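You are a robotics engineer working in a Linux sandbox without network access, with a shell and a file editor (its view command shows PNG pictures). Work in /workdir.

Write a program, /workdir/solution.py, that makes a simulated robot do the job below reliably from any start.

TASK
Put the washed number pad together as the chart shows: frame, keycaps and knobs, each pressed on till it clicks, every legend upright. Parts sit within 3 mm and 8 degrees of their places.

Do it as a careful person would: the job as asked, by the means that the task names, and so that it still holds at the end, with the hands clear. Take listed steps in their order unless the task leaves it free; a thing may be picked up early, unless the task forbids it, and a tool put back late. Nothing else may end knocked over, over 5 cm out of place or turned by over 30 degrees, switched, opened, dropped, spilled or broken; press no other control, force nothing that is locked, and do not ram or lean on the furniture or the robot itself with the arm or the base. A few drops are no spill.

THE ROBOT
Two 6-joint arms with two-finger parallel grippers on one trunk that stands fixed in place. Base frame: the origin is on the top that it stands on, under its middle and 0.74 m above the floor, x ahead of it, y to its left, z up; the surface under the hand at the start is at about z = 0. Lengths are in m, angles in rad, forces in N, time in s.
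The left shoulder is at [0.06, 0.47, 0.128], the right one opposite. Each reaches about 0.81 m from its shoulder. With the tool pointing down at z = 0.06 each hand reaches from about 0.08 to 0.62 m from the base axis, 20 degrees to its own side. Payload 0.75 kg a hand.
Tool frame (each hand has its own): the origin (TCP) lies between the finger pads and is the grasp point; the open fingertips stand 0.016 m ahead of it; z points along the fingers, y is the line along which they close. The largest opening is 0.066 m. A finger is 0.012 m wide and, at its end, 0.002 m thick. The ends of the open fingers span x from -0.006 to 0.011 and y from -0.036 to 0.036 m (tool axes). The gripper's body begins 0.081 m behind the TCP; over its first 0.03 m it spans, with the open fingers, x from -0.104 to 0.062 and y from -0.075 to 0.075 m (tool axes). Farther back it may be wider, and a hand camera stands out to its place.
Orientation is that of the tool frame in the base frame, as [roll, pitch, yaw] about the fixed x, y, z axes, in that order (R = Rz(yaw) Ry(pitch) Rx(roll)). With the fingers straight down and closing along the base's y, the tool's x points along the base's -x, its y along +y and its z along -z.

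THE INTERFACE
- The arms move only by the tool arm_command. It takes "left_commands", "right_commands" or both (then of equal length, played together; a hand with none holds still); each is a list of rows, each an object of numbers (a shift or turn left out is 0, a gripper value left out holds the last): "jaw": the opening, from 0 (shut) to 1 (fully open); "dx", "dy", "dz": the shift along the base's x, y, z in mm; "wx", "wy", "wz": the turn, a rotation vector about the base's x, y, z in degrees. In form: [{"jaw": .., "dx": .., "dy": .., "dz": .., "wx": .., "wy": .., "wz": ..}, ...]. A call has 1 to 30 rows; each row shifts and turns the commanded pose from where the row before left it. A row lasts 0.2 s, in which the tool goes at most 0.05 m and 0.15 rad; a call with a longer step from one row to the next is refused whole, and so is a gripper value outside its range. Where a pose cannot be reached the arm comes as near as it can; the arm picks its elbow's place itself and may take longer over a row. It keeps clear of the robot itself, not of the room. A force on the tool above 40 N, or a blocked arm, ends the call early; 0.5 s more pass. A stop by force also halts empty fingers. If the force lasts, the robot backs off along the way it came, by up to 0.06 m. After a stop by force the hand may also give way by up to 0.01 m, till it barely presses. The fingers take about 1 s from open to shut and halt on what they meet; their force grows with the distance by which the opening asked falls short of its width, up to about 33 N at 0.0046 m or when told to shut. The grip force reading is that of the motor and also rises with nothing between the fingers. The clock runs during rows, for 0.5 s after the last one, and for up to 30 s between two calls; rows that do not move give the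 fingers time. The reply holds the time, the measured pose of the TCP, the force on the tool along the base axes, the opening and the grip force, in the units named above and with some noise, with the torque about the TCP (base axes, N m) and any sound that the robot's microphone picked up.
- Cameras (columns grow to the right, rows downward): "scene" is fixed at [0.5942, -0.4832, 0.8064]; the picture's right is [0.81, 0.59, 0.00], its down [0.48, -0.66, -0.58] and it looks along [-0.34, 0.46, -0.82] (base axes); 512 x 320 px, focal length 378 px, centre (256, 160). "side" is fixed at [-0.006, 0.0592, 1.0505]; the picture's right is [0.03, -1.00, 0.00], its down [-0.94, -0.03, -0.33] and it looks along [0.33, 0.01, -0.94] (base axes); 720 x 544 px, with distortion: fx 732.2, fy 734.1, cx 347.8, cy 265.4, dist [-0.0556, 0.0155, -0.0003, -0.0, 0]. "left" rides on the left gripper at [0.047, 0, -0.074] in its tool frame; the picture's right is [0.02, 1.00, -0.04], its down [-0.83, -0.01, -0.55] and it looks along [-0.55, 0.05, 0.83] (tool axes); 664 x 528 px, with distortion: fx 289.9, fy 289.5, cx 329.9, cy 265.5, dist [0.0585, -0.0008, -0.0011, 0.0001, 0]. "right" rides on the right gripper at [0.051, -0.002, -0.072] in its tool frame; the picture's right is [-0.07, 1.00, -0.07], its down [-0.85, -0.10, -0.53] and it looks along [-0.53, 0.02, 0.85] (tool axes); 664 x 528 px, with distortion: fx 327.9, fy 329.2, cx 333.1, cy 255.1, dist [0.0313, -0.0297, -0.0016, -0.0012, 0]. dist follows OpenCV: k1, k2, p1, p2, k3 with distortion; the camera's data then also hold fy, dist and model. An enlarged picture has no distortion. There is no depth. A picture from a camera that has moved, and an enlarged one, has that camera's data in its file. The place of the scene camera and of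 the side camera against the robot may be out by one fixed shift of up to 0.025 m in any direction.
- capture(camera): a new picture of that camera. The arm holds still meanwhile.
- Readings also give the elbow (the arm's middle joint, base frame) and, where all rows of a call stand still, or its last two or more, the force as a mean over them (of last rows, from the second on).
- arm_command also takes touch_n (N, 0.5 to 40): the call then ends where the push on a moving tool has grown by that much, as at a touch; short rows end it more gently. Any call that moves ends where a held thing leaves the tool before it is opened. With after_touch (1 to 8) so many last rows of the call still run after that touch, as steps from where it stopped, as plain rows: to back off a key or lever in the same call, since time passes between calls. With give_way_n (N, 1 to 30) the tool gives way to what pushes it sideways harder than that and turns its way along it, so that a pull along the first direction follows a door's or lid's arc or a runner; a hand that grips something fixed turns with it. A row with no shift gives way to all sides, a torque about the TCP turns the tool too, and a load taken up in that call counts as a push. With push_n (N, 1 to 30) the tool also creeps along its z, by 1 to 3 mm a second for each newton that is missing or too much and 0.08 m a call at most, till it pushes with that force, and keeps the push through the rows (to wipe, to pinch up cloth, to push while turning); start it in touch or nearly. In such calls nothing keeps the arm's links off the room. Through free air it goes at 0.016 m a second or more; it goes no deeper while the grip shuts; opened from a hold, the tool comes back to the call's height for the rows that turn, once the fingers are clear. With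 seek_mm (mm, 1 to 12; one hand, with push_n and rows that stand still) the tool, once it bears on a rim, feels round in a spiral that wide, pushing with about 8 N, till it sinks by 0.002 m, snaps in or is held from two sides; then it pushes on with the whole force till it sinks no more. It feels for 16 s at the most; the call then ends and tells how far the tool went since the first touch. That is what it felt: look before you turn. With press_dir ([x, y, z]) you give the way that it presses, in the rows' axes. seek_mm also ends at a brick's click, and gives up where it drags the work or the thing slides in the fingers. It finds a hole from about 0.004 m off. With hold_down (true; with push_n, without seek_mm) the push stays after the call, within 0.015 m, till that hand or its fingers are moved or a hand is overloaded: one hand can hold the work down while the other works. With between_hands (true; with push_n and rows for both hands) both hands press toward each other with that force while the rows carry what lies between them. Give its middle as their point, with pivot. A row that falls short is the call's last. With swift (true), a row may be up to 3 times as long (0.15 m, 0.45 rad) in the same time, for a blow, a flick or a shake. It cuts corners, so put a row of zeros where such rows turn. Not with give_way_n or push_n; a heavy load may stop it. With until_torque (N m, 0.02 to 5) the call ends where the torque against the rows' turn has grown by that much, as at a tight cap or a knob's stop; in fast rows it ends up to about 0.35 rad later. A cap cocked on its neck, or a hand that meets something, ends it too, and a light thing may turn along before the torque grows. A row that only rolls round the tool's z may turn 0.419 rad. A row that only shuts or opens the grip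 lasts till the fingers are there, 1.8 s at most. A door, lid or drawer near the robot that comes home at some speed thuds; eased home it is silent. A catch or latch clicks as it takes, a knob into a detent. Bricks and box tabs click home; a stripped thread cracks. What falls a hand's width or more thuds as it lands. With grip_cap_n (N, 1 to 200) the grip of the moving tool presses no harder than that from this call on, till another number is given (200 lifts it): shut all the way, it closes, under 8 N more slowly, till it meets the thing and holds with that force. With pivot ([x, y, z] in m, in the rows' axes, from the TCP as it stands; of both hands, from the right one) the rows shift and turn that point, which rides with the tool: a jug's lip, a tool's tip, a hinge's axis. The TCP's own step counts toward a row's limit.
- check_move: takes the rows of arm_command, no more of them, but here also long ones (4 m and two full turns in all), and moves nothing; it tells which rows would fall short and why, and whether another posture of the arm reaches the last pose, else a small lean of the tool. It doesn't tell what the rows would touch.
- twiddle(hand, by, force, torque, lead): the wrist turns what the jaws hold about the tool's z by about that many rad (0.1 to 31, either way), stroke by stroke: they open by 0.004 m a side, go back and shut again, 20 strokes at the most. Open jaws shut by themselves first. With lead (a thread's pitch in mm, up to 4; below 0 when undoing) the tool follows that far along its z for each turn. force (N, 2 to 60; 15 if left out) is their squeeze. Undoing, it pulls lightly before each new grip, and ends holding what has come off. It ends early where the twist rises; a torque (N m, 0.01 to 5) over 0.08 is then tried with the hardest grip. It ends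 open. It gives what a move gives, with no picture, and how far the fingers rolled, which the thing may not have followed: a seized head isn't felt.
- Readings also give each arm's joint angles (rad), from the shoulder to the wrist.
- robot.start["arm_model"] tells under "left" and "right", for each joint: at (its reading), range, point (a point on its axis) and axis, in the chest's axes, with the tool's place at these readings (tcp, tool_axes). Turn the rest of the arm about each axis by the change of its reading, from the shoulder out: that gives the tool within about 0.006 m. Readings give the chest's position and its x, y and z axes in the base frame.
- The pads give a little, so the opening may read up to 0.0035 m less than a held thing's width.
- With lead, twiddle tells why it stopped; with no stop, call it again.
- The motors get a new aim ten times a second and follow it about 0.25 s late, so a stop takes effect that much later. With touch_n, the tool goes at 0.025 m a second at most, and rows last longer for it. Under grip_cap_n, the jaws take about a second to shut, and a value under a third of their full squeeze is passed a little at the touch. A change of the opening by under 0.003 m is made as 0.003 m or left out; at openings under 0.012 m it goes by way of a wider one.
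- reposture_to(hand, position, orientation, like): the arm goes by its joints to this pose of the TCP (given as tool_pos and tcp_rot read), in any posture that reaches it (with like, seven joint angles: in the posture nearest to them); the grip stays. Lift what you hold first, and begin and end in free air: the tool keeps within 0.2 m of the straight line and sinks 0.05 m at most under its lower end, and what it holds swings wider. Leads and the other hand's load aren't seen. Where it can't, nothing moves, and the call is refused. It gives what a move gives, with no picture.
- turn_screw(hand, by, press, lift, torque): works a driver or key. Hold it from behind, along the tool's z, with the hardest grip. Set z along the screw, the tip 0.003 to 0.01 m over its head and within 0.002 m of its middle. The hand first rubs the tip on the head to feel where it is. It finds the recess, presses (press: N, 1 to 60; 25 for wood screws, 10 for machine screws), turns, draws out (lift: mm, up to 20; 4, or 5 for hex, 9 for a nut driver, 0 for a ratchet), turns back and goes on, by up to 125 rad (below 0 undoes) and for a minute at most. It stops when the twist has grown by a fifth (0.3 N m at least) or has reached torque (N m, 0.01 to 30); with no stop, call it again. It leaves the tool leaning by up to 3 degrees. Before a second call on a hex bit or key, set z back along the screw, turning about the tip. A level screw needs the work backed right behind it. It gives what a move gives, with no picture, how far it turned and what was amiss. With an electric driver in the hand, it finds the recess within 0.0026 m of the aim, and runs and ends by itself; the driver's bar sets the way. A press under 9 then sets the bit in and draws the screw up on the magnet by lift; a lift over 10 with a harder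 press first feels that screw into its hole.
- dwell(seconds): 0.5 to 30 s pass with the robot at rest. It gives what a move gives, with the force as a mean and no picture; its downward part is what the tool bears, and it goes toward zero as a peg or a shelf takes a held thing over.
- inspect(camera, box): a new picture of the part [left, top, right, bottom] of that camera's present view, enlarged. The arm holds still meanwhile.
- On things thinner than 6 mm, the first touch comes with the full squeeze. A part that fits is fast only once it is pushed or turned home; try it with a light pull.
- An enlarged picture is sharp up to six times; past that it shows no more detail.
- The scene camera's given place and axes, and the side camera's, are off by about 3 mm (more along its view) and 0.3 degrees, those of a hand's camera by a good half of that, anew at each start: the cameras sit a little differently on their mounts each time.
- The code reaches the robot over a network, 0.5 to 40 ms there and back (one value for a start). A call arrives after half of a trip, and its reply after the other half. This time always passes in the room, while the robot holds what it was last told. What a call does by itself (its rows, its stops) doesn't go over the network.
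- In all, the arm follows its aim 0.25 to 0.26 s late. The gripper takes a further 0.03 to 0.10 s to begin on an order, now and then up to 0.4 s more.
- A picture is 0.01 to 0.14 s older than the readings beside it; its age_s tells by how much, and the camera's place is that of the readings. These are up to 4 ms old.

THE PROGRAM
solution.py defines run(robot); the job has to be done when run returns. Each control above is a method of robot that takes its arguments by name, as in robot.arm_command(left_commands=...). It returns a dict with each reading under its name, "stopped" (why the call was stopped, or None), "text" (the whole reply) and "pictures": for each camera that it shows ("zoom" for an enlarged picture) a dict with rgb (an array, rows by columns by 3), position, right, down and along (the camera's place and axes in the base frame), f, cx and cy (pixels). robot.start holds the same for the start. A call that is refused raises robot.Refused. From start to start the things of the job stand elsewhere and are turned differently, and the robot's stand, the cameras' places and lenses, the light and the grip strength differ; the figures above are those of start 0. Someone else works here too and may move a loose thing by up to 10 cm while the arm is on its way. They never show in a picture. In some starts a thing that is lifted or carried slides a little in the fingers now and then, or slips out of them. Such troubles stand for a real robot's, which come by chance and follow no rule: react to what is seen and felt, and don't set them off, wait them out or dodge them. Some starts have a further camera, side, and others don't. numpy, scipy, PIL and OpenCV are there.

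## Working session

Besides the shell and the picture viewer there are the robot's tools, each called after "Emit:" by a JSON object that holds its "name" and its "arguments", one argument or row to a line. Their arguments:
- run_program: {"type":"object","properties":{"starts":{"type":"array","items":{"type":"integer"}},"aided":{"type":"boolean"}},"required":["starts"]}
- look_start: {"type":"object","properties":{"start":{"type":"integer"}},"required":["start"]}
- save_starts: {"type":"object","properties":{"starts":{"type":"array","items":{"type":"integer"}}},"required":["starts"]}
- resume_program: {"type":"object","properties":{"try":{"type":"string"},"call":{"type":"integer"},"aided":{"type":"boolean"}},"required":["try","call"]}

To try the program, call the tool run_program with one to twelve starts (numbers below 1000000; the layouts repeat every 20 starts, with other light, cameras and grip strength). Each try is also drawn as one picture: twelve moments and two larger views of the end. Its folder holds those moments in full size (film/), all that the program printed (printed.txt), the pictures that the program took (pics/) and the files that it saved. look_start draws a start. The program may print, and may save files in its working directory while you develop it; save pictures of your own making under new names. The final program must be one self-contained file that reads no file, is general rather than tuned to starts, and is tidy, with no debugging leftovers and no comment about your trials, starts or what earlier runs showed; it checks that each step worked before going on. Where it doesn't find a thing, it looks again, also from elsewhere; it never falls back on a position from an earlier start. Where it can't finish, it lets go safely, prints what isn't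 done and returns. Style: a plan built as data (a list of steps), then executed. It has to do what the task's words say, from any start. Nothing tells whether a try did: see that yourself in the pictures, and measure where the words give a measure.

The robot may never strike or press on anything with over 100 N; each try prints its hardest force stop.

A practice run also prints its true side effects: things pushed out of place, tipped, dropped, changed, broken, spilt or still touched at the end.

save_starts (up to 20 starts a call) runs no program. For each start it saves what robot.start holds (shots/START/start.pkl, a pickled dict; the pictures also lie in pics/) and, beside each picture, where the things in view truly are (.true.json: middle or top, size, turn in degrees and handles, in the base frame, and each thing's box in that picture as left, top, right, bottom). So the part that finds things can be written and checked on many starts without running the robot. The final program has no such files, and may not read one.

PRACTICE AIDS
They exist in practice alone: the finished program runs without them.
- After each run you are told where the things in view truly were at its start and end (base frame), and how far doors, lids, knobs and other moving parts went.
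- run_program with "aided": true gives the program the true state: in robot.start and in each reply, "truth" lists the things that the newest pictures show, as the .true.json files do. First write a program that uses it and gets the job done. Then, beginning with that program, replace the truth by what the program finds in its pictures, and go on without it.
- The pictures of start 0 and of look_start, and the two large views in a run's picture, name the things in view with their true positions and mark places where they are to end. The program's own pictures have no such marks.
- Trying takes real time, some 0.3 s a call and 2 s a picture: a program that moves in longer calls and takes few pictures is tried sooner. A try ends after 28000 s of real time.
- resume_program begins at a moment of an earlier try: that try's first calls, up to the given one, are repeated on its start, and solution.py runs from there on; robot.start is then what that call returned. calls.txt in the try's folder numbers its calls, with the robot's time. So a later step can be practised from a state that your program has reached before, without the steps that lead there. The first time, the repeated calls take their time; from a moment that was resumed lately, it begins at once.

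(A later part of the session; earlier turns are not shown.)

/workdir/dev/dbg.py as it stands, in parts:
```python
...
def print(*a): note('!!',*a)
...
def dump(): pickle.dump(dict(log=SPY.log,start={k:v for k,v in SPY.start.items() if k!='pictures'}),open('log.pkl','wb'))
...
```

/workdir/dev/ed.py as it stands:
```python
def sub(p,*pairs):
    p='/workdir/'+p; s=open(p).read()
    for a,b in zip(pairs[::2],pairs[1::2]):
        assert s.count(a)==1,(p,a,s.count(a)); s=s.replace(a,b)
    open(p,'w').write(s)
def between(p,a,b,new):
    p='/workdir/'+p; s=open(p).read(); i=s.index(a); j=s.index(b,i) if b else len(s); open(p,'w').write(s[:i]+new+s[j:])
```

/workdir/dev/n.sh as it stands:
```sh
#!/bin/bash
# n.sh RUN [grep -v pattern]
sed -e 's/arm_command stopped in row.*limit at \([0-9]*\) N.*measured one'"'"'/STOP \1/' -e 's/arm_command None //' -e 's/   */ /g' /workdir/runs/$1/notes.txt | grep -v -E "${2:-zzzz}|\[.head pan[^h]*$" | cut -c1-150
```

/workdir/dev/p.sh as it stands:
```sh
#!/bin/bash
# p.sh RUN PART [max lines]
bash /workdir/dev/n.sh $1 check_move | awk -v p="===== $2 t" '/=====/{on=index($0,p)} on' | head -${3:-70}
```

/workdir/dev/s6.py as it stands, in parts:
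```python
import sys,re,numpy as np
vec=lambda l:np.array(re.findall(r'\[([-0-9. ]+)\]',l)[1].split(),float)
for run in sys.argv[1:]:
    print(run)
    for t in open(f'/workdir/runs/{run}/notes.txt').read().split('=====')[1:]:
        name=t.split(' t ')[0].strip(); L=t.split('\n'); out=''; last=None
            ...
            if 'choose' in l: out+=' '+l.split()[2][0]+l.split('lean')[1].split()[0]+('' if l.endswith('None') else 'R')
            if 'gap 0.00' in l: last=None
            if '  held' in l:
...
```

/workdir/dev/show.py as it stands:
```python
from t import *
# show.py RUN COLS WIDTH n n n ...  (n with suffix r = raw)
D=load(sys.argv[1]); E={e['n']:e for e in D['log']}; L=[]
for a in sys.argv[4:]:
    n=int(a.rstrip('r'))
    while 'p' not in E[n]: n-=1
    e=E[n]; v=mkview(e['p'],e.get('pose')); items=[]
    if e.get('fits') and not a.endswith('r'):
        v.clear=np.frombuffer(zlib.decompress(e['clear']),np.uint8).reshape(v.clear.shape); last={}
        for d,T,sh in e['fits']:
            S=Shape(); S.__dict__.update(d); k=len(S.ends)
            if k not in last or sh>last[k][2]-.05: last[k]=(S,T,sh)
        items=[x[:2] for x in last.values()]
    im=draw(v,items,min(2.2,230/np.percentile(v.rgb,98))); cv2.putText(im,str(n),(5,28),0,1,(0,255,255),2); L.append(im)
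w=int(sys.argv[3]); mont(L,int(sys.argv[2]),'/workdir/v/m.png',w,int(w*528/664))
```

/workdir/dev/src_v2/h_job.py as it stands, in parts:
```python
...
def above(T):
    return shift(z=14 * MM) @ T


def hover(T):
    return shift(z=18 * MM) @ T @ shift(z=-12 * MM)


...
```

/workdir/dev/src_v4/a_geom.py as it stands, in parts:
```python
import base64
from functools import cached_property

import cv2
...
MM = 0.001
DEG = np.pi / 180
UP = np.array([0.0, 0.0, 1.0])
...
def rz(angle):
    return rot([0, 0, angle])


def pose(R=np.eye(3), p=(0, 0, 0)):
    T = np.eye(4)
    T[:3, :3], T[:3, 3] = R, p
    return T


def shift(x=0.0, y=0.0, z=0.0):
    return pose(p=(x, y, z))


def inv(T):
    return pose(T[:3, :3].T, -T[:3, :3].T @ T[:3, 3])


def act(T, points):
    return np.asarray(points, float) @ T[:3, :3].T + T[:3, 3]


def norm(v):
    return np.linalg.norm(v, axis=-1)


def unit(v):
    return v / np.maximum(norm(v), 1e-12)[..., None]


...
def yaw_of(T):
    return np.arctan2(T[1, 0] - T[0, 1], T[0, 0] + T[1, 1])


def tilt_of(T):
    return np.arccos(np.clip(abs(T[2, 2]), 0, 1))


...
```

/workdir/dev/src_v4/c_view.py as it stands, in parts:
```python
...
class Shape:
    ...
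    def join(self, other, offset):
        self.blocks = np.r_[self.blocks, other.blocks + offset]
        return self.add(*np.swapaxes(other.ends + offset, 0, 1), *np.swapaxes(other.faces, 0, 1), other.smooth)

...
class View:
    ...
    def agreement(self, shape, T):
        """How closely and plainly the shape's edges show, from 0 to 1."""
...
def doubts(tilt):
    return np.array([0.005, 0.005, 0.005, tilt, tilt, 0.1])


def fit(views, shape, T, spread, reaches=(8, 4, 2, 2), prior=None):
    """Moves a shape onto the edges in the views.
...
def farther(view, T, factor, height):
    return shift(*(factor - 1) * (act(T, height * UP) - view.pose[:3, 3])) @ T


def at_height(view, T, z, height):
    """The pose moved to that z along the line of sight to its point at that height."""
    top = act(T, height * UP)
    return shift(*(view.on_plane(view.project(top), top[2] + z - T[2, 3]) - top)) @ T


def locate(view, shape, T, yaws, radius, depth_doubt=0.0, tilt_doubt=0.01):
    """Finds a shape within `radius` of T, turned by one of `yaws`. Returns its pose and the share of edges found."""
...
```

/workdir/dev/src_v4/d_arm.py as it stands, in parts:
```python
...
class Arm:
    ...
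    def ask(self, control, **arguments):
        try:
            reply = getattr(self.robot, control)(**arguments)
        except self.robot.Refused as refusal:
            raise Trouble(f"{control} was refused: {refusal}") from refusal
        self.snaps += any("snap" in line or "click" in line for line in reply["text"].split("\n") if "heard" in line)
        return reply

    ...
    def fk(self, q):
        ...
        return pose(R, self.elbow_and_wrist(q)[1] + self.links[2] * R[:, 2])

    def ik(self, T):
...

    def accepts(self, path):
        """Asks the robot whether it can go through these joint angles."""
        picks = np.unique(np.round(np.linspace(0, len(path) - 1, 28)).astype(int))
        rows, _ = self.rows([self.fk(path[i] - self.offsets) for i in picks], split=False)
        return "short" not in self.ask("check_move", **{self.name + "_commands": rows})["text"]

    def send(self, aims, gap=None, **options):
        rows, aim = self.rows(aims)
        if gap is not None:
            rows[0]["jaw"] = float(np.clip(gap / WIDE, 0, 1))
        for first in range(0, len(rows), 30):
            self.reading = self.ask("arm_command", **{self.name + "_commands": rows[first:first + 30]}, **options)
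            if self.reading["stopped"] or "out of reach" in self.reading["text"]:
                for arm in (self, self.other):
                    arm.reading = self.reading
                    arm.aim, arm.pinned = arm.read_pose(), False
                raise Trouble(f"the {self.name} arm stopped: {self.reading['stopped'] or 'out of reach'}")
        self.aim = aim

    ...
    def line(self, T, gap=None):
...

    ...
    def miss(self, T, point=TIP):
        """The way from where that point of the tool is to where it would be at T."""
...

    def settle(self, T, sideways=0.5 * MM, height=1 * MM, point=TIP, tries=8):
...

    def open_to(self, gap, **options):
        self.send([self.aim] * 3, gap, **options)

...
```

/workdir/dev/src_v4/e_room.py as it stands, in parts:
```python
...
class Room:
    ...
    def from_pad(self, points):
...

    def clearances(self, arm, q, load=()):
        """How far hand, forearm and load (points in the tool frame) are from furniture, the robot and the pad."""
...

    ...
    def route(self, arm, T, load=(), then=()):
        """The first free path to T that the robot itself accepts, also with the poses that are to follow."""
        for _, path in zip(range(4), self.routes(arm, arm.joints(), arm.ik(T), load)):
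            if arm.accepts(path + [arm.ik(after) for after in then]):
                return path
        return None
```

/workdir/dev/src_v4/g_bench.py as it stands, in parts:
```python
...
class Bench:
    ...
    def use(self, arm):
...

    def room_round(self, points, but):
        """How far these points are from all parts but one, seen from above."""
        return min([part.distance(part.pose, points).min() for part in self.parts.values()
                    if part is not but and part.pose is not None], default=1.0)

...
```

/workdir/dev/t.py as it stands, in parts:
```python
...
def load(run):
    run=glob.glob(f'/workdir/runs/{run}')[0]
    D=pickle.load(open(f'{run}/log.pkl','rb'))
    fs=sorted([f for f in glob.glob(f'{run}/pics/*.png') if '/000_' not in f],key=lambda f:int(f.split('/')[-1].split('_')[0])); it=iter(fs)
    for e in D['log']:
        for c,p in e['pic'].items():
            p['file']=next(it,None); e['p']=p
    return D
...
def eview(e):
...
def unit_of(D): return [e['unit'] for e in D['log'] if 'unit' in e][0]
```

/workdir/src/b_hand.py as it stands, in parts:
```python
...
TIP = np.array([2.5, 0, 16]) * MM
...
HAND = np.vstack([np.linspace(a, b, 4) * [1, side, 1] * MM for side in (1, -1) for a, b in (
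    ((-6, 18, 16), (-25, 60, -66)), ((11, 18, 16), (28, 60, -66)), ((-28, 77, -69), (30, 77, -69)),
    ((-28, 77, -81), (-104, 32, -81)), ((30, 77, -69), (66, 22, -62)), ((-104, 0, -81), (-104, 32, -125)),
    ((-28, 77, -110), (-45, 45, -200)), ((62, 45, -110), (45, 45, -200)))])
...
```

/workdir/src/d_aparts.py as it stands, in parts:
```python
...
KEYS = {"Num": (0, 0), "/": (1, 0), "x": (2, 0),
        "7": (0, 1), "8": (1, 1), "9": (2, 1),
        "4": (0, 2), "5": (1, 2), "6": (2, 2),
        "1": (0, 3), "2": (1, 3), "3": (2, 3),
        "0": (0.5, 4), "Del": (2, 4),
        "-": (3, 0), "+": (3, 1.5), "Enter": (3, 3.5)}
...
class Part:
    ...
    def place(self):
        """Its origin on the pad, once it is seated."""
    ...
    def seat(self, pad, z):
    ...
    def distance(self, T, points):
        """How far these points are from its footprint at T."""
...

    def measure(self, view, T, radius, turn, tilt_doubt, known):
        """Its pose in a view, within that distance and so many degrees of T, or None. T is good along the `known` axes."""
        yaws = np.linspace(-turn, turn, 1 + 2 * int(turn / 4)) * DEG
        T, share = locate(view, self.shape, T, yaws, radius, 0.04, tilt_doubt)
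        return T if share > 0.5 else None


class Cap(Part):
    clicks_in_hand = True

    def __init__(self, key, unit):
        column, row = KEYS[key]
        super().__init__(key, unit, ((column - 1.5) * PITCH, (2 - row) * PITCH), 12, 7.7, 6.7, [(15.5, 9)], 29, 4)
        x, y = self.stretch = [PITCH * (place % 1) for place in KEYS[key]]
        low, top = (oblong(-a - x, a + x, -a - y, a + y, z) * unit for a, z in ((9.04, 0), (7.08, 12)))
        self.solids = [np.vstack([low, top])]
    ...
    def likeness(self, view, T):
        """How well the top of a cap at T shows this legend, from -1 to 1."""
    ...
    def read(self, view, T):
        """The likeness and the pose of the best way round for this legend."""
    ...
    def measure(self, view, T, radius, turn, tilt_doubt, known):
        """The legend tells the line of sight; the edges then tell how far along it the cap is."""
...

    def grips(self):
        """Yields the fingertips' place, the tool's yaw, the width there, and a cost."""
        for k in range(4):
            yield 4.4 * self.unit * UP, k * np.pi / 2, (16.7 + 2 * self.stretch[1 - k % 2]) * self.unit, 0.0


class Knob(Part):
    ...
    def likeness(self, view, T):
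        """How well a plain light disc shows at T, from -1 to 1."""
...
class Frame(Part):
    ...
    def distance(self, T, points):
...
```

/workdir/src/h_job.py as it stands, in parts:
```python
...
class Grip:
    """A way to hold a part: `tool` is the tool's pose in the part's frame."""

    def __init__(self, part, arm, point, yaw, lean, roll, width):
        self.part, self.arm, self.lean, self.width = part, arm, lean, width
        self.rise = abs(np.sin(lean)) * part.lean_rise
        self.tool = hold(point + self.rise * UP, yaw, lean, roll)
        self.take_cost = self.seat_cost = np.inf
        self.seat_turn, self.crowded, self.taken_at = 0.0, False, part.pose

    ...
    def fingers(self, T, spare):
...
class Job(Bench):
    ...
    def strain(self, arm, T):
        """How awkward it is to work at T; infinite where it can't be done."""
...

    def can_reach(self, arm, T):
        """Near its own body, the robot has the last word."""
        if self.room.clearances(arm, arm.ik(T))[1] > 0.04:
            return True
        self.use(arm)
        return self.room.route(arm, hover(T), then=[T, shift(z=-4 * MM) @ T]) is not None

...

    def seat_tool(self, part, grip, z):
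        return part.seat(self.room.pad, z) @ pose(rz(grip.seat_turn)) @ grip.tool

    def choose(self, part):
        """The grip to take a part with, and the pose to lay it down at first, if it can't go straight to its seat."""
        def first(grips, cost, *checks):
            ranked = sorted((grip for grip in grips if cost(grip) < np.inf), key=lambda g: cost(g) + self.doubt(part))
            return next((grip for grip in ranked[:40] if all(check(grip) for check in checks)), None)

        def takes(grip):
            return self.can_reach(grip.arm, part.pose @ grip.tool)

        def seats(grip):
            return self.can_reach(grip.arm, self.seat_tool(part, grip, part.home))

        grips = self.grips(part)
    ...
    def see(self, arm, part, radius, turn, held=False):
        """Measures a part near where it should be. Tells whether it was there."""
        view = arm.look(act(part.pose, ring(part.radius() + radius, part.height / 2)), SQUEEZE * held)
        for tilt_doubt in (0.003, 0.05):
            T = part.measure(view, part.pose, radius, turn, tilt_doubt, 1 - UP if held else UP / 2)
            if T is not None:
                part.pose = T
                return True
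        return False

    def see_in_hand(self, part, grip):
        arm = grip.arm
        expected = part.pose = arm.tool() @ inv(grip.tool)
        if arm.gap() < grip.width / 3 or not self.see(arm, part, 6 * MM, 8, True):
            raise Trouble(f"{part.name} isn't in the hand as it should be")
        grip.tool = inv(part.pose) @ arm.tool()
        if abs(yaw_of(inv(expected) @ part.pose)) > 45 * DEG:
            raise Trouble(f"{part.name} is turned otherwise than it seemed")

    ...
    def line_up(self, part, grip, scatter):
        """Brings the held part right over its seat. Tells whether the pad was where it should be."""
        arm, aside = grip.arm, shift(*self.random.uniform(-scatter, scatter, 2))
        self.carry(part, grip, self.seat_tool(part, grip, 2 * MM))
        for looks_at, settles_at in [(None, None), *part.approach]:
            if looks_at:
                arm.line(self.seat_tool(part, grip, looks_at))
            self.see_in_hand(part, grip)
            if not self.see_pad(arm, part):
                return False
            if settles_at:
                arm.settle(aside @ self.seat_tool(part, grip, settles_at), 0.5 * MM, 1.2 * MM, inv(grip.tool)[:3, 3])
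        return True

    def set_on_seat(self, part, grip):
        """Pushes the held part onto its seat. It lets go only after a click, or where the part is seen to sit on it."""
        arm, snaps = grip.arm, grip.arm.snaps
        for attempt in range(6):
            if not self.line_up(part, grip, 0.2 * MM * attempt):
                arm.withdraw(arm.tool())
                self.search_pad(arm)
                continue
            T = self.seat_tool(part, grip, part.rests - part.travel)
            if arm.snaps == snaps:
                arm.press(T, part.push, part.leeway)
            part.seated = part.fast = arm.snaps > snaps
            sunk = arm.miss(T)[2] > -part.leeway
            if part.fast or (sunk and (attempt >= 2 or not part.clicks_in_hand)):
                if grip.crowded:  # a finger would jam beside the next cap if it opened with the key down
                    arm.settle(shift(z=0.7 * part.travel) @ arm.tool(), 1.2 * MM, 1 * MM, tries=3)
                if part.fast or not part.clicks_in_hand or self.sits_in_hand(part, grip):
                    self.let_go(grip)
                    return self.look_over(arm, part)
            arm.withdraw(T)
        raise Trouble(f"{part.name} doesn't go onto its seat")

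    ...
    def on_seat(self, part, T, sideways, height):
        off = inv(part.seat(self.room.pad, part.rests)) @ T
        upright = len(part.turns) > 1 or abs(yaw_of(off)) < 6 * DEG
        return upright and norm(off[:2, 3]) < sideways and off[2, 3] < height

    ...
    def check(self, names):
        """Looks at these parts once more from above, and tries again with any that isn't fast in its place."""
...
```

```bash
cd /workdir/dev && sed -i "s/; it=iter(fs)/; it=iter(fs[max(0,len(fs)-sum(len(e['pic']) for e in D['log'])):])/" t.py; bash p.sh 022_start32 Del 100 | sed -n 20,60p; bash p.sh 022_start32 - 100 | sed -n 20,70p; cat d1.py; python3 show.py 022_start32 4 480 215 232 235 245 250 303 306 307
```

```text
[213] pad True [-0.6 1.7 -0.3 0.4 0.2 0.1] share 0.92
[215] see True [0.0 0.1 0.1 0.1 0.1 -0.0] share 0.86
[215] held [-0.4 -0.4 3.2] roll -9.49
[216] pad True [0.2 -0.1 0.5 -0.0 -0.1 -0.0] share 0.93
[224] settle [0.9 4.0 -5.2] -> [0.8 3.4 -2.6] [2.2 -0.2 -0.2] 8
[225] STOP 46]
[225] pressed [-3.9 -1.1 7.3] F [-4.4 -0.9 0.2] drift [0.3 0.6 -0.3 0.6 -0.8 0.4]
[232] see True [2.5 -0.2 0.1 0.1 0.0 6.7] share 0.54
[232] held [-2.9 0.1 3.1] roll -9.44
[233] pad True [0.3 -0.4 -0.2 -0.0 0.1 0.2] share 0.92
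[235] see True [0.1 0.6 0.9 -0.2 0.1 -1.0] share 0.54
[235] held [-3.0 -0.5 2.2] roll -9.36
[236] pad True [-0.2 0.1 -0.0 -0.1 -0.1 -0.0] share 0.90
[240] settle [-0.3 -0.9 -7.5] -> [-0.0 0.2 1.1] [-0.8 0.5 1.2] 4
[242] ['heard: snap']
[242] bear 4 [0.3 -0.2 0.9] F [9.4 -0.6 17.3]
[243] pressed [0.3 -0.1 0.9] F [-1.4 -0.2 -0.3] drift [-0.0 0.6 0.4 0.0 0.8 -0.1]
[244] settle [0.0 0.0 2.7] -> [0.0 0.9 -1.0] [0.8 -0.2 0.3] 1
[245] see True [-2.4 0.8 -0.6 0.0 -0.0 -4.6] share 0.85
[245] held [-0.5 -1.4 2.8] roll -9.38
[246] gap 18.30 19.10
[249] pad True [-5.0 0.8 -0.3 0.1 0.2 -3.8] share 0.90
[250] see True [-0.5 -0.0 -1.0 0.1 -0.1 -5.6] share 1.00
[250] on_seat True [-0.5 -0.0 5.6 0.1 -0.1 -5.6]
[304] pad True [-1.1 -1.3 0.7 -0.0 -0.2 -0.1] share 0.88
[306] see True [1.1 0.4 -1.6 0.1 -0.0 0.4] share 1.00
[306] held [-1.1 -0.1 4.4] roll 9.05
[307] pad True [-0.1 0.0 -0.1 0.2 0.2 0.1] share 0.83
[310] settle [0.6 1.1 -4.6] -> [0.5 0.0 0.5] [-0.1 -0.1 -0.3] 3
[312] bear 4 [-0.1 0.3 0.3] F [7.7 0.3 15.4]
[313] bear 9 [-0.0 0.2 0.3] F [0.4 0.3 17.9]
[314] bear 14 [-0.0 0.2 0.3] F [3.6 -1.1 23.2]
[315] bear 19 [-0.0 0.2 0.3] F [7.7 -2.2 30.6]
[316] bear 24 [0.0 0.0 0.3] F [10.3 -0.3 34.3]
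[317] bear 29 [0.0 0.1 0.3] F [10.1 -0.6 35.6]
[318] pressed [0.3 0.1 0.3] F [2.8 8.3 -2.1] drift [-0.2 0.2 -0.1 0.1 0.5 -0.1]
[323] see True [-1.3 -0.5 2.1 -0.0 -0.0 -0.1] share 1.00
[323] held [0.2 0.4 2.3] roll 9.06
[324] pad True [-0.9 -0.2 0.0 -0.2 -0.2 0.5] share 0.81
[326] see True [-0.0 0.1 -0.1 0.2 0.0 -0.3] share 1.00
[326] held [0.2 0.3 2.3] roll 8.91
[327] pad True [-0.2 0.0 0.2 0.1 -0.1 0.1] share 0.79
[329] settle [-0.1 -0.7 -6.0] -> [-0.1 0.1 -0.5] [1.1 -0.5 0.8] 2
[331] bear 4 [0.4 -0.3 -0.4] F [3.8 -0.9 11.5]
[332] bear 9 [0.4 -0.4 -0.5] F [4.2 -1.7 15.7]
[333] bear 14 [0.3 -0.4 -0.5] F [5.4 -1.9 17.7]
[334] ['heard: snap']
[334] bear 19 [0.5 -0.3 -1.3] F [2.9 -1.1 19.9]
[335] pressed [0.6 -0.0 -1.4] F [0.0 -0.4 2.8] drift [0.0 -0.2 0.2 0.1 -0.0 -0.5]
[336] settle [0.0 0.0 2.7] -> [-0.1 0.3 0.6] [0.5 -0.1 -0.2] 1
[337] see True [1.2 0.5 -1.9 0.1 -0.0 0.6] share 1.00
[337] held [-1.0 -0.1 4.2] roll 8.86
[338] gap 18.90 19.40
[341] pad True [0.1 -0.2 0.0 -0.1 0.0 -0.1] share 0.84
[342] see True [-0.0 1.0 -2.1 0.0 -0.1 1.7] share 1.00
[342] on_seat True [-0.0 1.0 4.5 0.0 -0.1 1.7]
[344] !! Not done: +, Enter, left knob, right knob
[344] real 444.39 cpu 51.25
from t import *
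class R: pass
def arms(run):
    D=load(run); r=R(); r.start=dict(D['start']); n=int(run.split('start')[1])%20
    r.start['pictures']=pickle.load(open(f'/workdir/shots/{n}/start.pkl','rb'))['pictures']
    return D,{a:Arm(r,a) for a in('left','right')}
def table(run):
    D,A=arms(run); out={a:[] for a in A}
    for e in D['log']:
        for a,arm in A.items():
            if e['name']=='reposture_to' and e['args']['hand']==a:
                arm.aim=pose(Rotation.from_euler('xyz',e['args']['orientation']).as_matrix(),e['args']['position']); arm.reading=e['read']
            if e['name']=='arm_command' and a+'_commands' in e['args']:
                q0=arm.joints(); Q=[arm.ik(arm.aim)]
                for r in e['args'][a+'_commands']:
                    arm.aim=pose(rot(np.array([r['wx'],r['wy'],r['wz']])*DEG)@arm.aim[:3,:3],arm.aim[:3,3]+np.array([r['dx'],r['dy'],r['dz']])*MM); Q.append(arm.ik(arm.aim))
                arm.reading=e['read']
                if e['read']['stopped']: arm.aim=arm.read_pose(); continue
                out[a].append(dict(n=e['n'],q=arm.joints(),dq=arm.joints()-q0,lag=arm.lag(),Q=np.array(Q),F=arm.read('wrist_force'),p=arm.read('tool_pos'),tag=e['tag'],arm=arm))
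    return out
if __name__=='__main__':
    T=table(sys.argv[1])
    np.set_printoptions(precision=2,formatter={'float':lambda v:'%6.2f'%v})
    for r in T[sys.argv[2]]:
        if int(sys.argv[3])<=r['n']<=int(sys.argv[4]): print('%4d'%r['n'],'%2d'%len(r['Q']),np.round(r['q'][1:3]/DEG).astype(int),'dq',r['dq'][:5]/DEG,'lag',r['lag']/DEG,'Fz %.0f'%r['F'][2],'z %.0f'%(r['p'][2]/MM))
```

View /workdir/v/m.png

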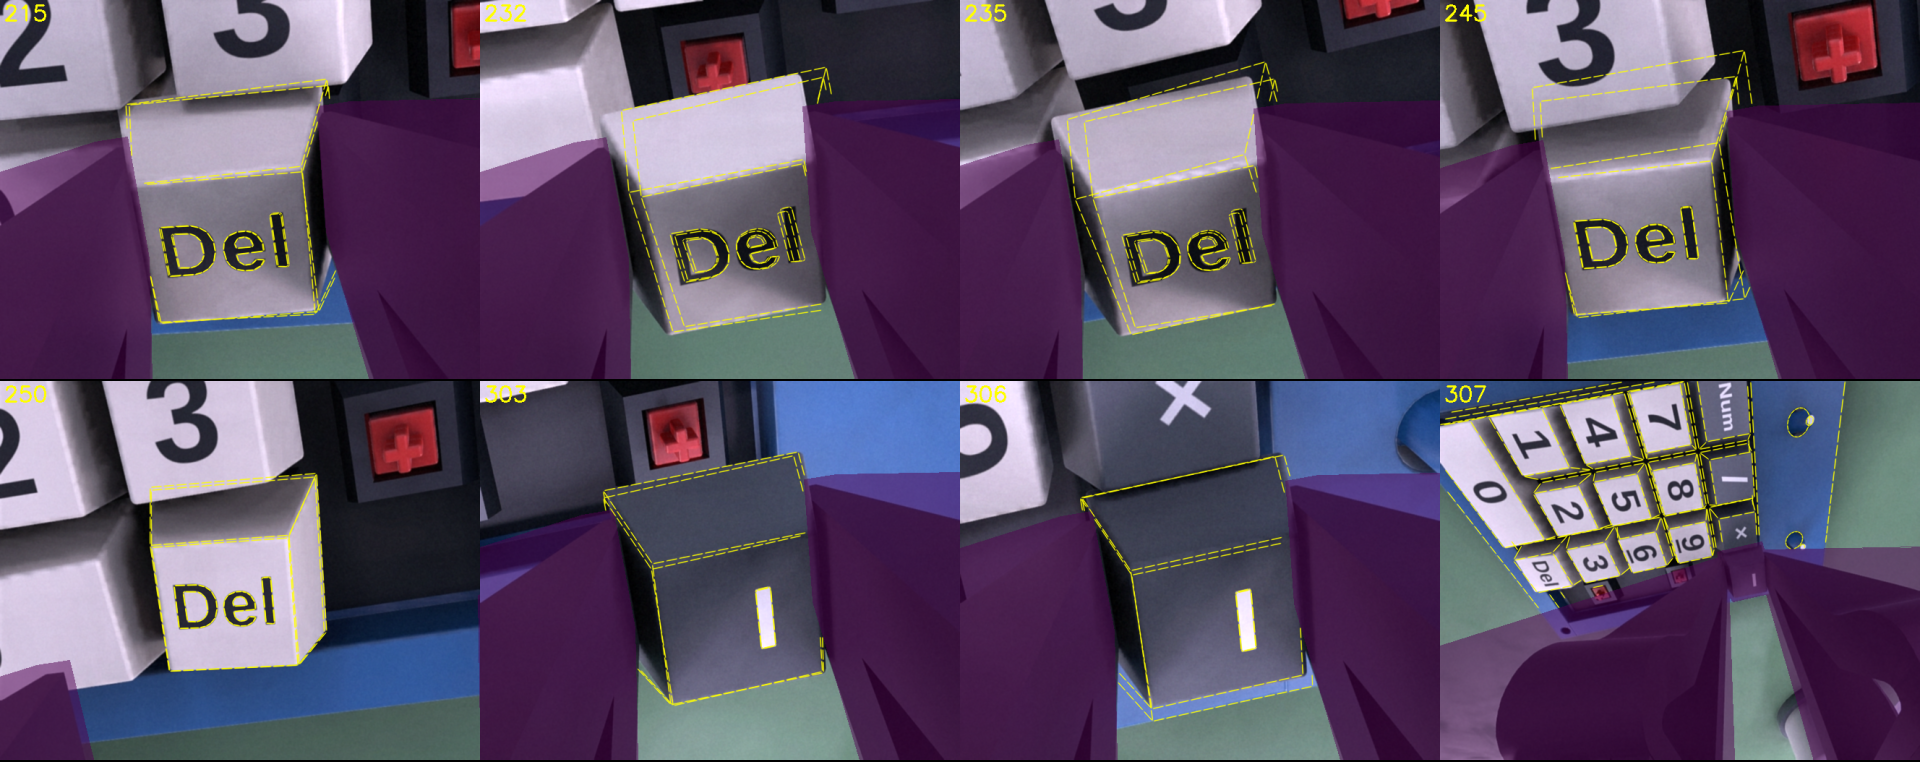

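```bash
cd /workdir/dev && tail -n +41 t.py; cat h9.py
```

```text
def eview(e):
    v=mkview(e['p'],e.get('pose'))
    if 'clear' in e: v.clear=np.frombuffer(zlib.decompress(e['clear']),np.uint8).reshape(v.clear.shape).copy()
    return v
def six(T): return np.r_[T[:3,3]/MM,rotvec(T[:3,:3])/DEG]
def unit_of(D): return [e['unit'] for e in D['log'] if 'unit' in e][0]
from h4 import *
data=pickle.load(open('caps.pkl','rb')); caps={}; R=[]; rng=np.random.default_rng(0)
for d in data:
    if d['kind']=='hand' or (d['key'] not in '/x-+08' and rng.random()<.6): continue
    C=caps.setdefault((d['key'],d['u']),Cap(d['key'],d['u'])); v=getview(d); T=level(d['T'])
    k=rng.choice((0,2) if any(C.stretch) else (0,1,2,3))
    P=C.measure(v,shift(*rng.uniform(-.003,.003,3))@turned(T,k*np.pi/2+rng.uniform(-.1,.1)),.01,10,.01)
    if P is None: print(d['run'],d['n'],d['key'],'None',d['share']); continue
    x=six(inv(T)@P) if 0 else np.r_[(P-T)[:3,3]/MM,yaw_of(inv(T)@P)/DEG]; s=v.agreement(C.shape,P); R.append(np.r_[x,s,C.likeness(v,P)])
    if s<.55 or abs(x).max()>3.5: print(d['run'],d['n'],d['key'],d['kind'],'%.2f'%s,x.round(1))
print(np.percentile(R,[2,50,98],axis=0))
```

```bash
cd /workdir/dev && cat > h11.py <<'E'
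# caches candidate fits of every in-hand picture
from t import *
import re
vec=lambda l:np.array(re.findall(r'\[([-0-9. ]+)\]',l)[1].split(),float)
out=[]
for run in sys.argv[2:]:
    D=load(run); E={e['n']:e for e in D['log']}
    u=[e['unit'] for e in D['log'] if 'unit' in e]; u=u[0] if u else unit_of(load('018_'+run.split('_')[1]))
    first=None
    for l in open(f'/workdir/runs/{run}/notes.txt'):
        if 'gap 0.00' in l: first=None
        if '  held' not in l: continue
        e=E[int(l[1:l.index(']')])]
        if e['tag'] not in KEYS: continue
        C=Cap(e['tag'],u); v=eview(e); tip=vec(l)*MM
        P=min((f[1] for f in e['fits']),key=lambda T:norm(act(inv(T)@e['tool'],TIP)-tip))
        if first is None: first=inv(P)@e['tool']; seq=[]; out.append(dict(run=run,key=e['tag'],first=first,seq=seq)); continue
        T=e['tool']@inv(first); c=[]
        rough=at_height(v,P,T[2,3],C.height); rough=pose(T[:3,:3],rough[:3,3]); rough=fit([v],C.legend,rough,doubts(.001),(6,3))[0]; rough=at_height(v,rough,T[2,3],C.height)
        for td in (.003,.05):
            for f in np.linspace(.94,1.06,7):
                Q=fit([v],C.shape,farther(v,rough,f,C.height),doubts(td),(4,3))[0]; c.append((td,v.agreement(C.shape,Q),Q))
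        seq.append(dict(n=e['n'],T=T,c=c))
pickle.dump(out,open(sys.argv[1],'wb'))
E
(python3 h11.py hc1.pkl 018_start20 018_start21 018_start32 022_start32 017_start20 & python3 h11.py hc2.pkl 018_start23 018_start25 017_start23 017_start27; wait)
cat > h12.py <<'E'
from t import *
G=pickle.load(open('hc1.pkl','rb'))+pickle.load(open('hc2.pkl','rb'))
for w,cap in ((0,9),(.033,9),(.07,2),(.12,1.5),(.2,1.2)):
    bad=[];n=0;A=[]
    for g in G:
        for s in g['seq']:
            n+=1
            def sc(c): return c[1]-w*min(cap,norm((c[2]-s['T'])[:2,3])/MM)-.12*(c[0]>.01)
            c=max(s['c'],key=sc); d=(c[2]-s['T'])[:3,3]/MM; A.append(c[1])
            if abs(d[2])>1.2 or c[0]>.01: bad.append('%s:%d %s %s %.2f%s'%(g['run'][:3]+g['run'][9:],s['n'],g['key'],d.round(1),c[1],'T' if c[0]>.01 else ''))
    print(w,n,len(bad),np.percentile(A,[1,5,50])); 
    if w>.05: print('\n'.join(bad))
E
python3 h12.py
```

```text
0 263 26 [0.328 0.474 0.698]
0.033 263 24 [0.325 0.469 0.697]
0.07 263 24 [0.324 0.459 0.697]
01820:778 Del [ 0.1  0.5 -2.8] 0.61
01821:567 2 [ 0.1  0.  -0.1] 0.84T
01821:601 3 [-0.1  0.  -1.8] 0.57
01821:740 + [-0.9  0.2 -1.6] 0.71
01821:743 + [-0.8  0.1 -1.8] 0.73
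01832:298 / [-0.3 -0.3 -1.5] 0.53
01832:387 8 [-0.4 -0.1 -0. ] 0.71T
01832:390 8 [-0.4 -0.1  0.1] 0.76T
01832:402 8 [-0.3 -0.1 -0.2] 0.80T
02232:117 3 [-0.1 -0.2 -0.4] 0.60T
02232:120 3 [-0.2 -0.2 -0.3] 0.58T
02232:306 - [-0.6  1.1 -1.8] 0.54
02232:337 - [-0.6  0.9 -1.6] 0.41
01823:316 x [-0.3  1.  -1.7] 0.59
01823:319 x [-0.3  0.9 -1.5] 0.65
01823:329 x [-0.3  1.  -1.8] 0.66
01823:844 0 [-0.1  0.5 -1.6] 0.71
01823:1030 Enter [-0.  -0.1 -0.5] 0.84T
01825:222 Num [0.2 0.3 0.6] 0.66T
01825:225 Num [0.2 0.4 0.5] 0.65T
01825:241 Num [-0. -0.  2.] 0.59
01825:244 Num [-0.1 -0.1  2.2] 0.60
01825:263 Num [ 0.1 -0.1  1.7] 0.29
01825:275 Num [0.1 0.  1.5] 0.32
0.12 263 26 [0.324 0.452 0.697]
01820:778 Del [ 0.1  0.5 -2.8] 0.61
01821:567 2 [ 0.1  0.  -0.1] 0.84T
01821:601 3 [-0.1  0.  -1.8] 0.57
01821:740 + [-0.9  0.2 -1.6] 0.71
01821:743 + [-0.8  0.1 -1.8] 0.73
01821:754 + [ 0.2  0.2 -2.9] 0.62T
01832:387 8 [-0.4 -0.1 -0. ] 0.71T
01832:390 8 [-0.4 -0.1  0.1] 0.76T
01832:402 8 [-0.3 -0.1 -0.2] 0.80T
02232:30 6 [ 0.1 -0.1 -0. ] 0.76T
02232:82 2 [-0.1  0.1 -0.4] 0.66T
02232:117 3 [-0.1 -0.2 -0.4] 0.60T
02232:120 3 [-0.2 -0.2 -0.3] 0.58T
02232:212 Del [-0.   0.  -0.7] 0.66T
02232:245 Del [ 0.1  0.4 -1.7] 0.49
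01823:316 x [-0.3  1.  -1.7] 0.59
01823:319 x [-0.3  0.9 -1.5] 0.65
01823:329 x [-0.3  1.  -1.8] 0.66
01823:844 0 [-0.1  0.5 -1.6] 0.71
01823:1030 Enter [-0.  -0.1 -0.5] 0.84T
01825:222 Num [0.2 0.3 0.6] 0.66T
01825:225 Num [0.2 0.4 0.5] 0.65T
01825:241 Num [-0. -0.  2.] 0.59
01825:244 Num [-0.1 -0.1  2.2] 0.60
01825:263 Num [ 0.1 -0.1  1.7] 0.29
01825:275 Num [0.1 0.  1.5] 0.32
0.2 263 30 [0.324 0.452 0.697]
01820:778 Del [ 0.1  0.5 -2.8] 0.61
01821:567 2 [ 0.1  0.  -0.1] 0.84T
01821:601 3 [-0.1  0.  -1.8] 0.57
01821:740 + [-0.9  0.2 -1.7] 0.70
01821:743 + [-0.8  0.1 -1.8] 0.73
01821:754 + [ 0.2  0.2 -2.9] 0.62T
01832:387 8 [-0.4 -0.1 -0. ] 0.71T
01832:390 8 [-0.4 -0.1  0.1] 0.76T
01832:402 8 [-0.3 -0.1 -0.2] 0.80T
02232:30 6 [ 0.1 -0.1 -0. ] 0.76T
02232:63 1 [-0.  -0.1 -0.1] 0.47T
02232:82 2 [-0.1  0.1 -0.4] 0.66T
02232:117 3 [-0.1 -0.2 -0.4] 0.60T
02232:120 3 [-0.2 -0.2 -0.3] 0.58T
02232:158 0 [ 0.   0.  -0.3] 0.75T
02232:212 Del [-0.   0.  -0.7] 0.66T
02232:215 Del [-0.2  0.3 -0.6] 0.57T
02232:245 Del [ 0.2  0.  -1.7] 0.56T
01823:319 x [-0.3  0.9 -1.5] 0.65
01823:329 x [-0.3  1.  -1.8] 0.66
01823:684 6 [ 0.3 -0.1 -0.2] 0.66T
01823:844 0 [-0.1  0.2 -2.1] 0.66
01823:1027 Enter [ 0.  -0.2 -0.7] 0.80T
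01823:1030 Enter [-0.  -0.1 -0.5] 0.84T
01825:222 Num [0.2 0.3 0.6] 0.66T
01825:225 Num [0.2 0.4 0.5] 0.65T
01825:241 Num [-0. -0.  2.] 0.59
01825:244 Num [-0.1 -0.1  2.2] 0.60
01825:263 Num [ 0.1 -0.1  1.7] 0.29
01825:275 Num [0.1 0.  1.5] 0.32
```

```bash
cd /workdir/dev && cat > /tmp/e1.py <<'E'
from ed import *
between('src/d_aparts.py','''    def measure(self, view, T, radius, turn, tilt_doubt, known):
        """Its pose in a view''','class Cap','''    def measure(self, view, T, radius, turn, known):
        """Its pose in a view, within that distance and so many degrees of T, or None. T is good along the `known` axes."""
        yaws = np.linspace(-turn, turn, 1 + 2 * int(turn / 4)) * DEG
        for tilt_doubt in (0.003, 0.05):
            seen, share = locate(view, self.shape, T, yaws, radius, 0.04, tilt_doubt)
            if share > 0.5:
                return seen
        return None


''')
between('src/d_aparts.py','''    def measure(self, view, T, radius, turn, tilt_doubt, known):
        """The legend''','    def grips','''    def measure(self, view, T, radius, turn, known):
        """The legend tells the line of sight; the edges then tell how far along it the cap is."""
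        def merit(P):
            return view.agreement(self.shape, P) - norm((P - T)[:3, 3] * known) / 0.03 - 1.5 * tilt_of(inv(T) @ P)

        yaws, poses = np.linspace(-turn, turn, 1 + 2 * int(turn / 5)) * DEG, []
        for tilt_doubt, enough in ((0.003, 0.5), (0.05, 0.3)):
            for shape in (self.outline, self.shape, self.legend):
                _, rough = self.read(view, locate(view, shape, T, yaws, radius, 0.04, tilt_doubt)[0])
                rough = at_height(view, fit([view], self.legend, rough, doubts(0.001), (6, 3))[0], T[2, 3], self.height)
                poses += [fit([view], self.shape, farther(view, rough, factor, self.height), doubts(tilt_doubt), (4, 3))[0]
                          for factor in np.linspace(0.94, 1.06, 7)]
            seen = max(poses, key=merit)
            if view.agreement(self.shape, seen) > enough and self.likeness(view, seen) > 0.7:
                return seen
        return None

''')
sub('src/d_aparts.py','radius, turn, tilt_doubt, known):\n        """Its wall','radius, turn, known):\n        """Its wall')
between('src/h_job.py','        for tilt_doubt in (0.003, 0.05):','    def see_in_hand','''        T = part.measure(view, part.pose, radius, turn, 1 - UP if held else UP / 2)
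        part.pose = part.pose if T is None else T
        return T is not None

''')
E
PYTHONPATH=. python3 /tmp/e1.py; bash p.sh 018_start20 4 70 | cut -c1-130; grep -m3 "out of reach" ../runs/018_start20/notes.txt | cut -c1-600; grep " R " ../runs/019_start20/notes.txt | cut -c1-40 | awk '{print $3,$4,$5,$6,$7}' | tr '\n' ';' | cut -c1-2500
```

```text
[397] ===== 4 t 67.17
[403] choose left at [138.9 367.8 -1.9] pt [0.0 0.0 9.4] lean 18 cost 2.07 2.60 None
[406] see True [2.8 -2.6 -1.4 0.1 0.3 0.3] share 1.00
[407] ["left hand out of reach, approached as far as the arm can: row 2 (row 2: the arm would meet the robot's body; short by 0.00
[407] !! the left arm stopped: out of reach
[424] choose left at [138.2 371.6 -3.3] pt [0.0 0.0 10.5] lean 35 cost 1.40 4.30 None
[427] see True [0.7 0.3 0.6 0.2 -0.3 0.2] share 1.00
[428] ["left hand out of reach, approached as far as the arm can: row 3 (row 3: the arm would meet the robot's body; short by 0.00
[428] !! the left arm stopped: out of reach
[445] choose left at [137.5 371.8 -2.7] pt [0.0 0.0 10.5] lean 35 cost 1.40 4.30 None
[448] see True [-0.0 -0.0 -0.0 -0.0 -0.2 -0.1] share 1.00
[449] ["left hand out of reach, approached as far as the arm can: row 3 (row 3: the arm would meet the robot's body; short by 0.00
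[449] !! the left arm stopped: out of reach
[466] choose left at [137.5 371.8 -2.7] pt [0.0 0.0 10.5] lean 35 cost 1.40 4.30 None
[469] see True [-0.0 0.0 0.1 0.1 -0.1 0.1] share 1.00
[470] ["left hand out of reach, approached as far as the arm can: row 3 (row 3: the arm would meet the robot's body; short by 0.00
[470] !! the left arm stopped: out of reach
[965] ===== 4 t 162.73
[989] choose left at [137.5 371.8 -2.6] pt [0.0 0.0 11.0] lean 45 cost 1.80 7.12 [140.0 280.0]
[992] see True [0.5 0.0 0.1 -0.0 -0.2 0.0] share 1.00
[993] ["left hand out of reach, approached as far as the arm can: row 3 (row 3: the arm would meet the robot's body; short by 0.00
[993] !! the left arm stopped: out of reach
[1019] choose left at [137.1 372.1 -2.5] pt [0.0 0.0 10.5] lean 35 cost 1.40 6.10 [140.0 280.0]
[1022] see True [-0.4 -0.2 -0.1 0.0 0.0 -0.1] share 1.00
[1023] ["left hand out of reach, approached as far as the arm can: row 2 (row 2: the arm would meet the robot's body; short by 0.0
[1023] !! the left arm stopped: out of reach
[1041] choose left at [137.5 372.0 -2.6] pt [0.0 0.0 10.5] lean 35 cost 1.40 6.10 [140.0 280.0]
[1044] see True [-0.0 0.1 0.0 -0.0 -0.0 0.0] share 1.00
[1045] ["left hand out of reach, approached as far as the arm can: row 3 (row 3: the arm would meet the robot's body; short by 0.0
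[1045] !! the left arm stopped: out of reach
[1062] choose left at [137.5 371.9 -2.5] pt [0.0 0.0 11.0] lean 45 cost 1.80 7.12 [140.0 280.0]
[1065] see True [0.4 0.3 0.1 0.1 -0.1 0.1] share 1.00
[1066] ["left hand out of reach, approached as far as the arm can: row 4 (row 4: the arm would meet the robot's body; short by 0.0
[1066] !! the left arm stopped: out of reach
[407]    arm_command None ["left hand out of reach, approached as far as the arm can: row 2 (row 2: the arm would meet the robot's body; short by 0.004 m and 0.0 rad)"]
[407] !! the left arm stopped: out of reach
[428]    arm_command None ["left hand out of reach, approached as far as the arm can: row 3 (row 3: the arm would meet the robot's body; short by 0.004 m and 0.0 rad)"]
66 4 0 0 [130,;66 4 0 18 [110,;66 4 0 35 [102];66 4 0 45 [];66 4 17 18 [122,;66 4 17 35 [110,;66 4 45 18 [150,;66 4 90 0 [170,;66 4 180 0 [102,;66 4 180 -18 [102,;66 4 180 -35 [102,;66 4 163 -18 [110,;66 22 0 0 [130,;66 22 0 18 [114,;66 22 0 35 [110,;66 22 0 45 [106,;66 22 17 18 [122,;66 22 17 35 [118,;66 22 45 18 [150,;66 22 90 0 [170,;66 22 180 0 [102,;66 22 180 -18 [102,;66 22 180 -35 [102,;66 22 163 -18 [110,;66 40 0 0 [122,;66 40 0 18 [114,;66 40 0 35 [114,;66 40 0 45 [114,;66 40 17 18 [126,;66 40 17 35 [126,;66 40 45 18 [146,;66 40 90 0 [166,;66 40 180 0 [102,;66 40 180 -18 [102,;66 40 180 -35 [102,;66 40 163 -18 [110,;30 4 0 0 [134,;30 4 0 18 [114,;30 4 0 35 [102];30 4 0 45 [];30 4 17 18 [122,;30 4 17 35 [110,;30 4 45 18 [142,;30 4 90 0 [154,;30 4 180 0 [102,;30 4 180 -18 [102,;30 4 180 -35 [102,;30 4 163 -18 [114,;30 22 0 0 [134,;30 22 0 18 [114,;30 22 0 35 [110,;30 22 0 45 [110,;30 22 17 18 [122,;30 22 17 35 [118,;30 22 45 18 [138,;30 22 90 0 [150,;30 22 180 0 [102,;30 22 180 -18 [102,;30 22 180 -35 [102,;30 22 163 -18 [114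,;30 40 0 0 [126,;30 40 0 18 [118,;30 40 0 35 [118,;30 40 0 45 [114,;30 40 17 18 [122,;30 40 17 35 [122,;30 40 45 18 [134,;30 40 90 0 [146,;30 40 180 0 [102,;30 40 180 -18 [102,;30 40 180 -35 [102,;30 40 163 -18 [114,;20 4 0 0 [134,;20 4 0 18 [114,;20 4 0 35 [106,;20 4 0 45 [];20 4 17 18 [122,;20 4 17 35 [110,;20 4 45 18 [138,;20 4 90 0 [150,;20 4 180 0 [102,;20 4 180 -18 [102,;20 4 180 -35 [102,;20 4 163 -18 [114,;20 22 0 0 [134,;20 22 0 18 [114,;20 22 0 35 [110,;20 22 0 45 [110,;20 22 17 18 [122,;20 22 17 35 [118,;20 22 45 18 [138,;20 22 90 0 [146,;20 22 180 0 [102,;20 22 180 -18 [102,;20 22 180 -35 [102,;20 22 163 -18 [114,;20 40 0 0 [126,;20 40 0 18 [118,;20 40 0 35 [118,;20 40 0 45 [114,;20 40 17 18 [122,;20 40 17 35 [118,;20 40 45 18 [130,;20 40 90 0 [142,;20 40 180 0 [102,;20 40 180 -18 [102,;20 40 180 -35 [102,;20 40 163 -18 [114,;
```

```bash
cd /workdir/dev && cat > /tmp/e1.py <<'E'
from ed import *
between('src/d_arm.py','    def accepts(self','        if gap is not None:\n            rows[0]','''    def accepts(self, aims):
        """Asks the robot whether it can go through these aims."""
        picks = np.unique(np.round(np.linspace(0, len(aims) - 1, 28)).astype(int))
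        rows, _ = self.rows([aims[i] for i in picks], split=False)
        return "short" not in self.ask("check_move", **{self.name + "_commands": rows})["text"]

    def from_body(self, *poses):
        """The shortest level way from the arm's base or the robot's middle to one of these poses."""
        return min(((T[:3, 3] - axis) * (1 - UP) for T in poses for axis in (self.shoulder, 0)), key=norm)

    def kept_clear(self, aims):
        """Near the robot's body, shifts the aims outward till the robot accepts them."""
        way = self.from_body(aims[0], aims[-1])
        for step in np.arange(0, 13, 3) * MM if norm(way) < 0.19 else ():
            moved = [shift(*unit(way) * step) @ aim for aim in aims]
            if self.accepts(moved):
                return moved
        return aims

    def send(self, aims, gap=None):
        rows, aim = self.rows(self.kept_clear(aims))
''')
sub('src/d_arm.py','first + 30]}, **options)','first + 30]})','''    def open_to(self, gap, **options):
        self.send([self.aim] * 3, gap, **options)''','''    def open_to(self, gap):
        self.send([self.aim] * 3, gap)''')
sub('src/e_room.py','arm.accepts(path + [arm.ik(after) for after in then])','arm.accepts([arm.fk(q - arm.offsets) for q in path + [arm.ik(after) for after in then]])')
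between('src/h_job.py','    def can_reach','    def seat_tool','''    def can_reach(self, arm, T, spare=0.0):
        """Near its own body, the robot has the last word."""
        if self.room.clearances(arm, arm.ik(T))[1] > 0.04:
            return True
        self.use(arm)
        nearer = shift(*-spare * unit(arm.from_body(T))) @ T
        return self.room.route(arm, hover(T), then=[nearer, shift(z=-4 * MM) @ nearer]) is not None

    def grips(self, part, skews=(0,)):
        """All ways to hold a part. Where a finger has to go between two caps, the hand rolls away from the other one."""
        grips = []
        for point, yaw, width, cost in part.grips():
            tips = Grip(part, None, point, yaw, width).fingers(part.seat(self.room.pad, part.rests), 4 * MM)
            tight = [int(part.name in KEYS and self.room_round(tip, part, KEYS) < 0) for tip in tips.reshape(2, 2, 3)]
            for arm, lean, skew in itertools.product(self.arms, self.LEANS, skews):
                grips.append(Grip(part, arm, point, yaw + skew * DEG, width, lean, (tight[1] - tight[0]) * self.ROLL))
                self.rate(grips[-1], skew, cost + 0.6 * sum(tight) ** 3)
        return grips

    def rate(self, grip, skew, cost):
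        """Notes how awkward a grip is where the part stands, and at its seat."""
        part, arm, pad = grip.part, grip.arm, self.room.pad
        T = part.pose @ grip.tool
        grip.take_cost = (self.strain(arm, T) + abs(grip.lean) / (25 * DEG) + abs(skew) / 15
                          + 2 * (self.room_round(grip.fingers(part.pose, 7 * MM), part) < 2 * MM)
                          + 2 * (self.room.from_pad(act(T, HAND)).min() < 0))
        for turn in () if skew else part.turns:
            T = part.seat(pad, part.rests) @ pose(rz(turn)) @ grip.tool
            in_view = act(inv(pad) @ T, [0.035, 0, 0.016]) - [0, 0.012, 0]
            total = self.strain(arm, T) + cost + abs(grip.lean) / (10 * DEG) + norm(in_view[:2]) / 0.06
            if total < grip.seat_cost:
                grip.seat_cost, grip.seat_turn = total, turn

''')
sub('src/a_geom.py','import base64\n','import base64\nimport itertools\n')
sub('src/g_bench.py','''    def room_round(self, points, but):
        """How far these points are from all parts but one, seen from above."""
        return min([part.distance(part.pose, points).min() for part in self.parts.values()
''','''    def room_round(self, points, but, names=None):
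        """How far these points are from all parts (of these names) but one, seen from above."""
        return min([part.distance(part.pose, points).min() for part in map(self.parts.get, names or self.parts)
''')
sub('src/h_job.py','yaw, lean, roll, width):','yaw, width, lean=0.0, roll=0.0):',
'self.lean, self.width = part, arm, lean, width','self.width, self.lean, self.roll = part, arm, width, lean, roll',
'self.seat_turn, self.crowded, self.taken_at = 0.0, False, part.pose','self.seat_turn, self.taken_at = 0.0, part.pose',
'if grip.crowded:','if grip.roll:',
'''            return next((grip for grip in ranked[:40] if all(check(grip) for check in checks)), None)

        def takes(grip):
            return self.can_reach(grip.arm, part.pose @ grip.tool)

        def seats(grip):
            return self.can_reach(grip.arm, self.seat_tool(part, grip, part.home))
''','''            return next((grip for spare in (8 * MM, 0) for grip in ranked[:40]
                         if all(self.can_reach(grip.arm, place(grip), spare) for place in places)), None)

        def takes(grip):
            return part.pose @ grip.tool

        def seats(grip):
            return self.seat_tool(part, grip, part.home)
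''','def first(grips, cost, *checks)','def first(grips, cost, *places)',
'''                arm.line(self.seat_tool(part, grip, looks_at))
''','''                arm.line(self.seat_tool(part, grip, looks_at))
                arm.settle(self.seat_tool(part, grip, looks_at), 1.8 * MM, 3 * MM, tries=3)
''',
'''            if arm.snaps == snaps:
                arm.press''','''            if arm.snaps == snaps and norm(arm.miss(T, inv(grip.tool)[:3, 3])[:2]) < 2 * MM:
                arm.press''',
'abs(yaw_of(off)) < 6 * DEG','abs(yaw_of(off)) < 8 * DEG')
E
PYTHONPATH=. python3 /tmp/e1.py; cd ..; bash mk.sh dev/x8.py; sed -n '/def line_up/,/def sits_in_hand/p' src/h_job.py
```

```text
    def line_up(self, part, grip, scatter):
        """Brings the held part right over its seat. Tells whether the pad was where it should be."""
        arm, aside = grip.arm, shift(*self.random.uniform(-scatter, scatter, 2))
        self.carry(part, grip, self.seat_tool(part, grip, 2 * MM))
        for looks_at, settles_at in [(None, None), *part.approach]:
            if looks_at:
                arm.line(self.seat_tool(part, grip, looks_at))
                arm.settle(self.seat_tool(part, grip, looks_at), 1.8 * MM, 3 * MM, tries=3)
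            self.see_in_hand(part, grip)
            if not self.see_pad(arm, part):
                return False
            if settles_at:
                arm.settle(aside @ self.seat_tool(part, grip, settles_at), 0.5 * MM, 1.2 * MM, inv(grip.tool)[:3, 3])
        return True

    def set_on_seat(self, part, grip):
        """Pushes the held part onto its seat. It lets go only after a click, or where the part is seen to sit on it."""
        arm, snaps = grip.arm, grip.arm.snaps
        for attempt in range(6):
            if not self.line_up(part, grip, 0.2 * MM * attempt):
                arm.withdraw(arm.tool())
                self.search_pad(arm)
                continue
            T = self.seat_tool(part, grip, part.rests - part.travel)
            if arm.snaps == snaps and norm(arm.miss(T, inv(grip.tool)[:3, 3])[:2]) < 2 * MM:
                arm.press(T, part.push, part.leeway)
            part.seated = part.fast = arm.snaps > snaps
            sunk = arm.miss(T)[2] > -part.leeway
            if part.fast or (sunk and (attempt >= 2 or not part.clicks_in_hand)):
                if grip.roll:  # a finger would jam beside the next cap if it opened with the key down
                    arm.settle(shift(z=0.7 * part.travel) @ arm.tool(), 1.2 * MM, 1 * MM, tries=3)
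                if part.fast or not part.clicks_in_hand or self.sits_in_hand(part, grip):
                    self.let_go(grip)
                    return self.look_over(arm, part)
            arm.withdraw(T)
        raise Trouble(f"{part.name} doesn't go onto its seat")

    def sits_in_hand(self, part, grip):
```

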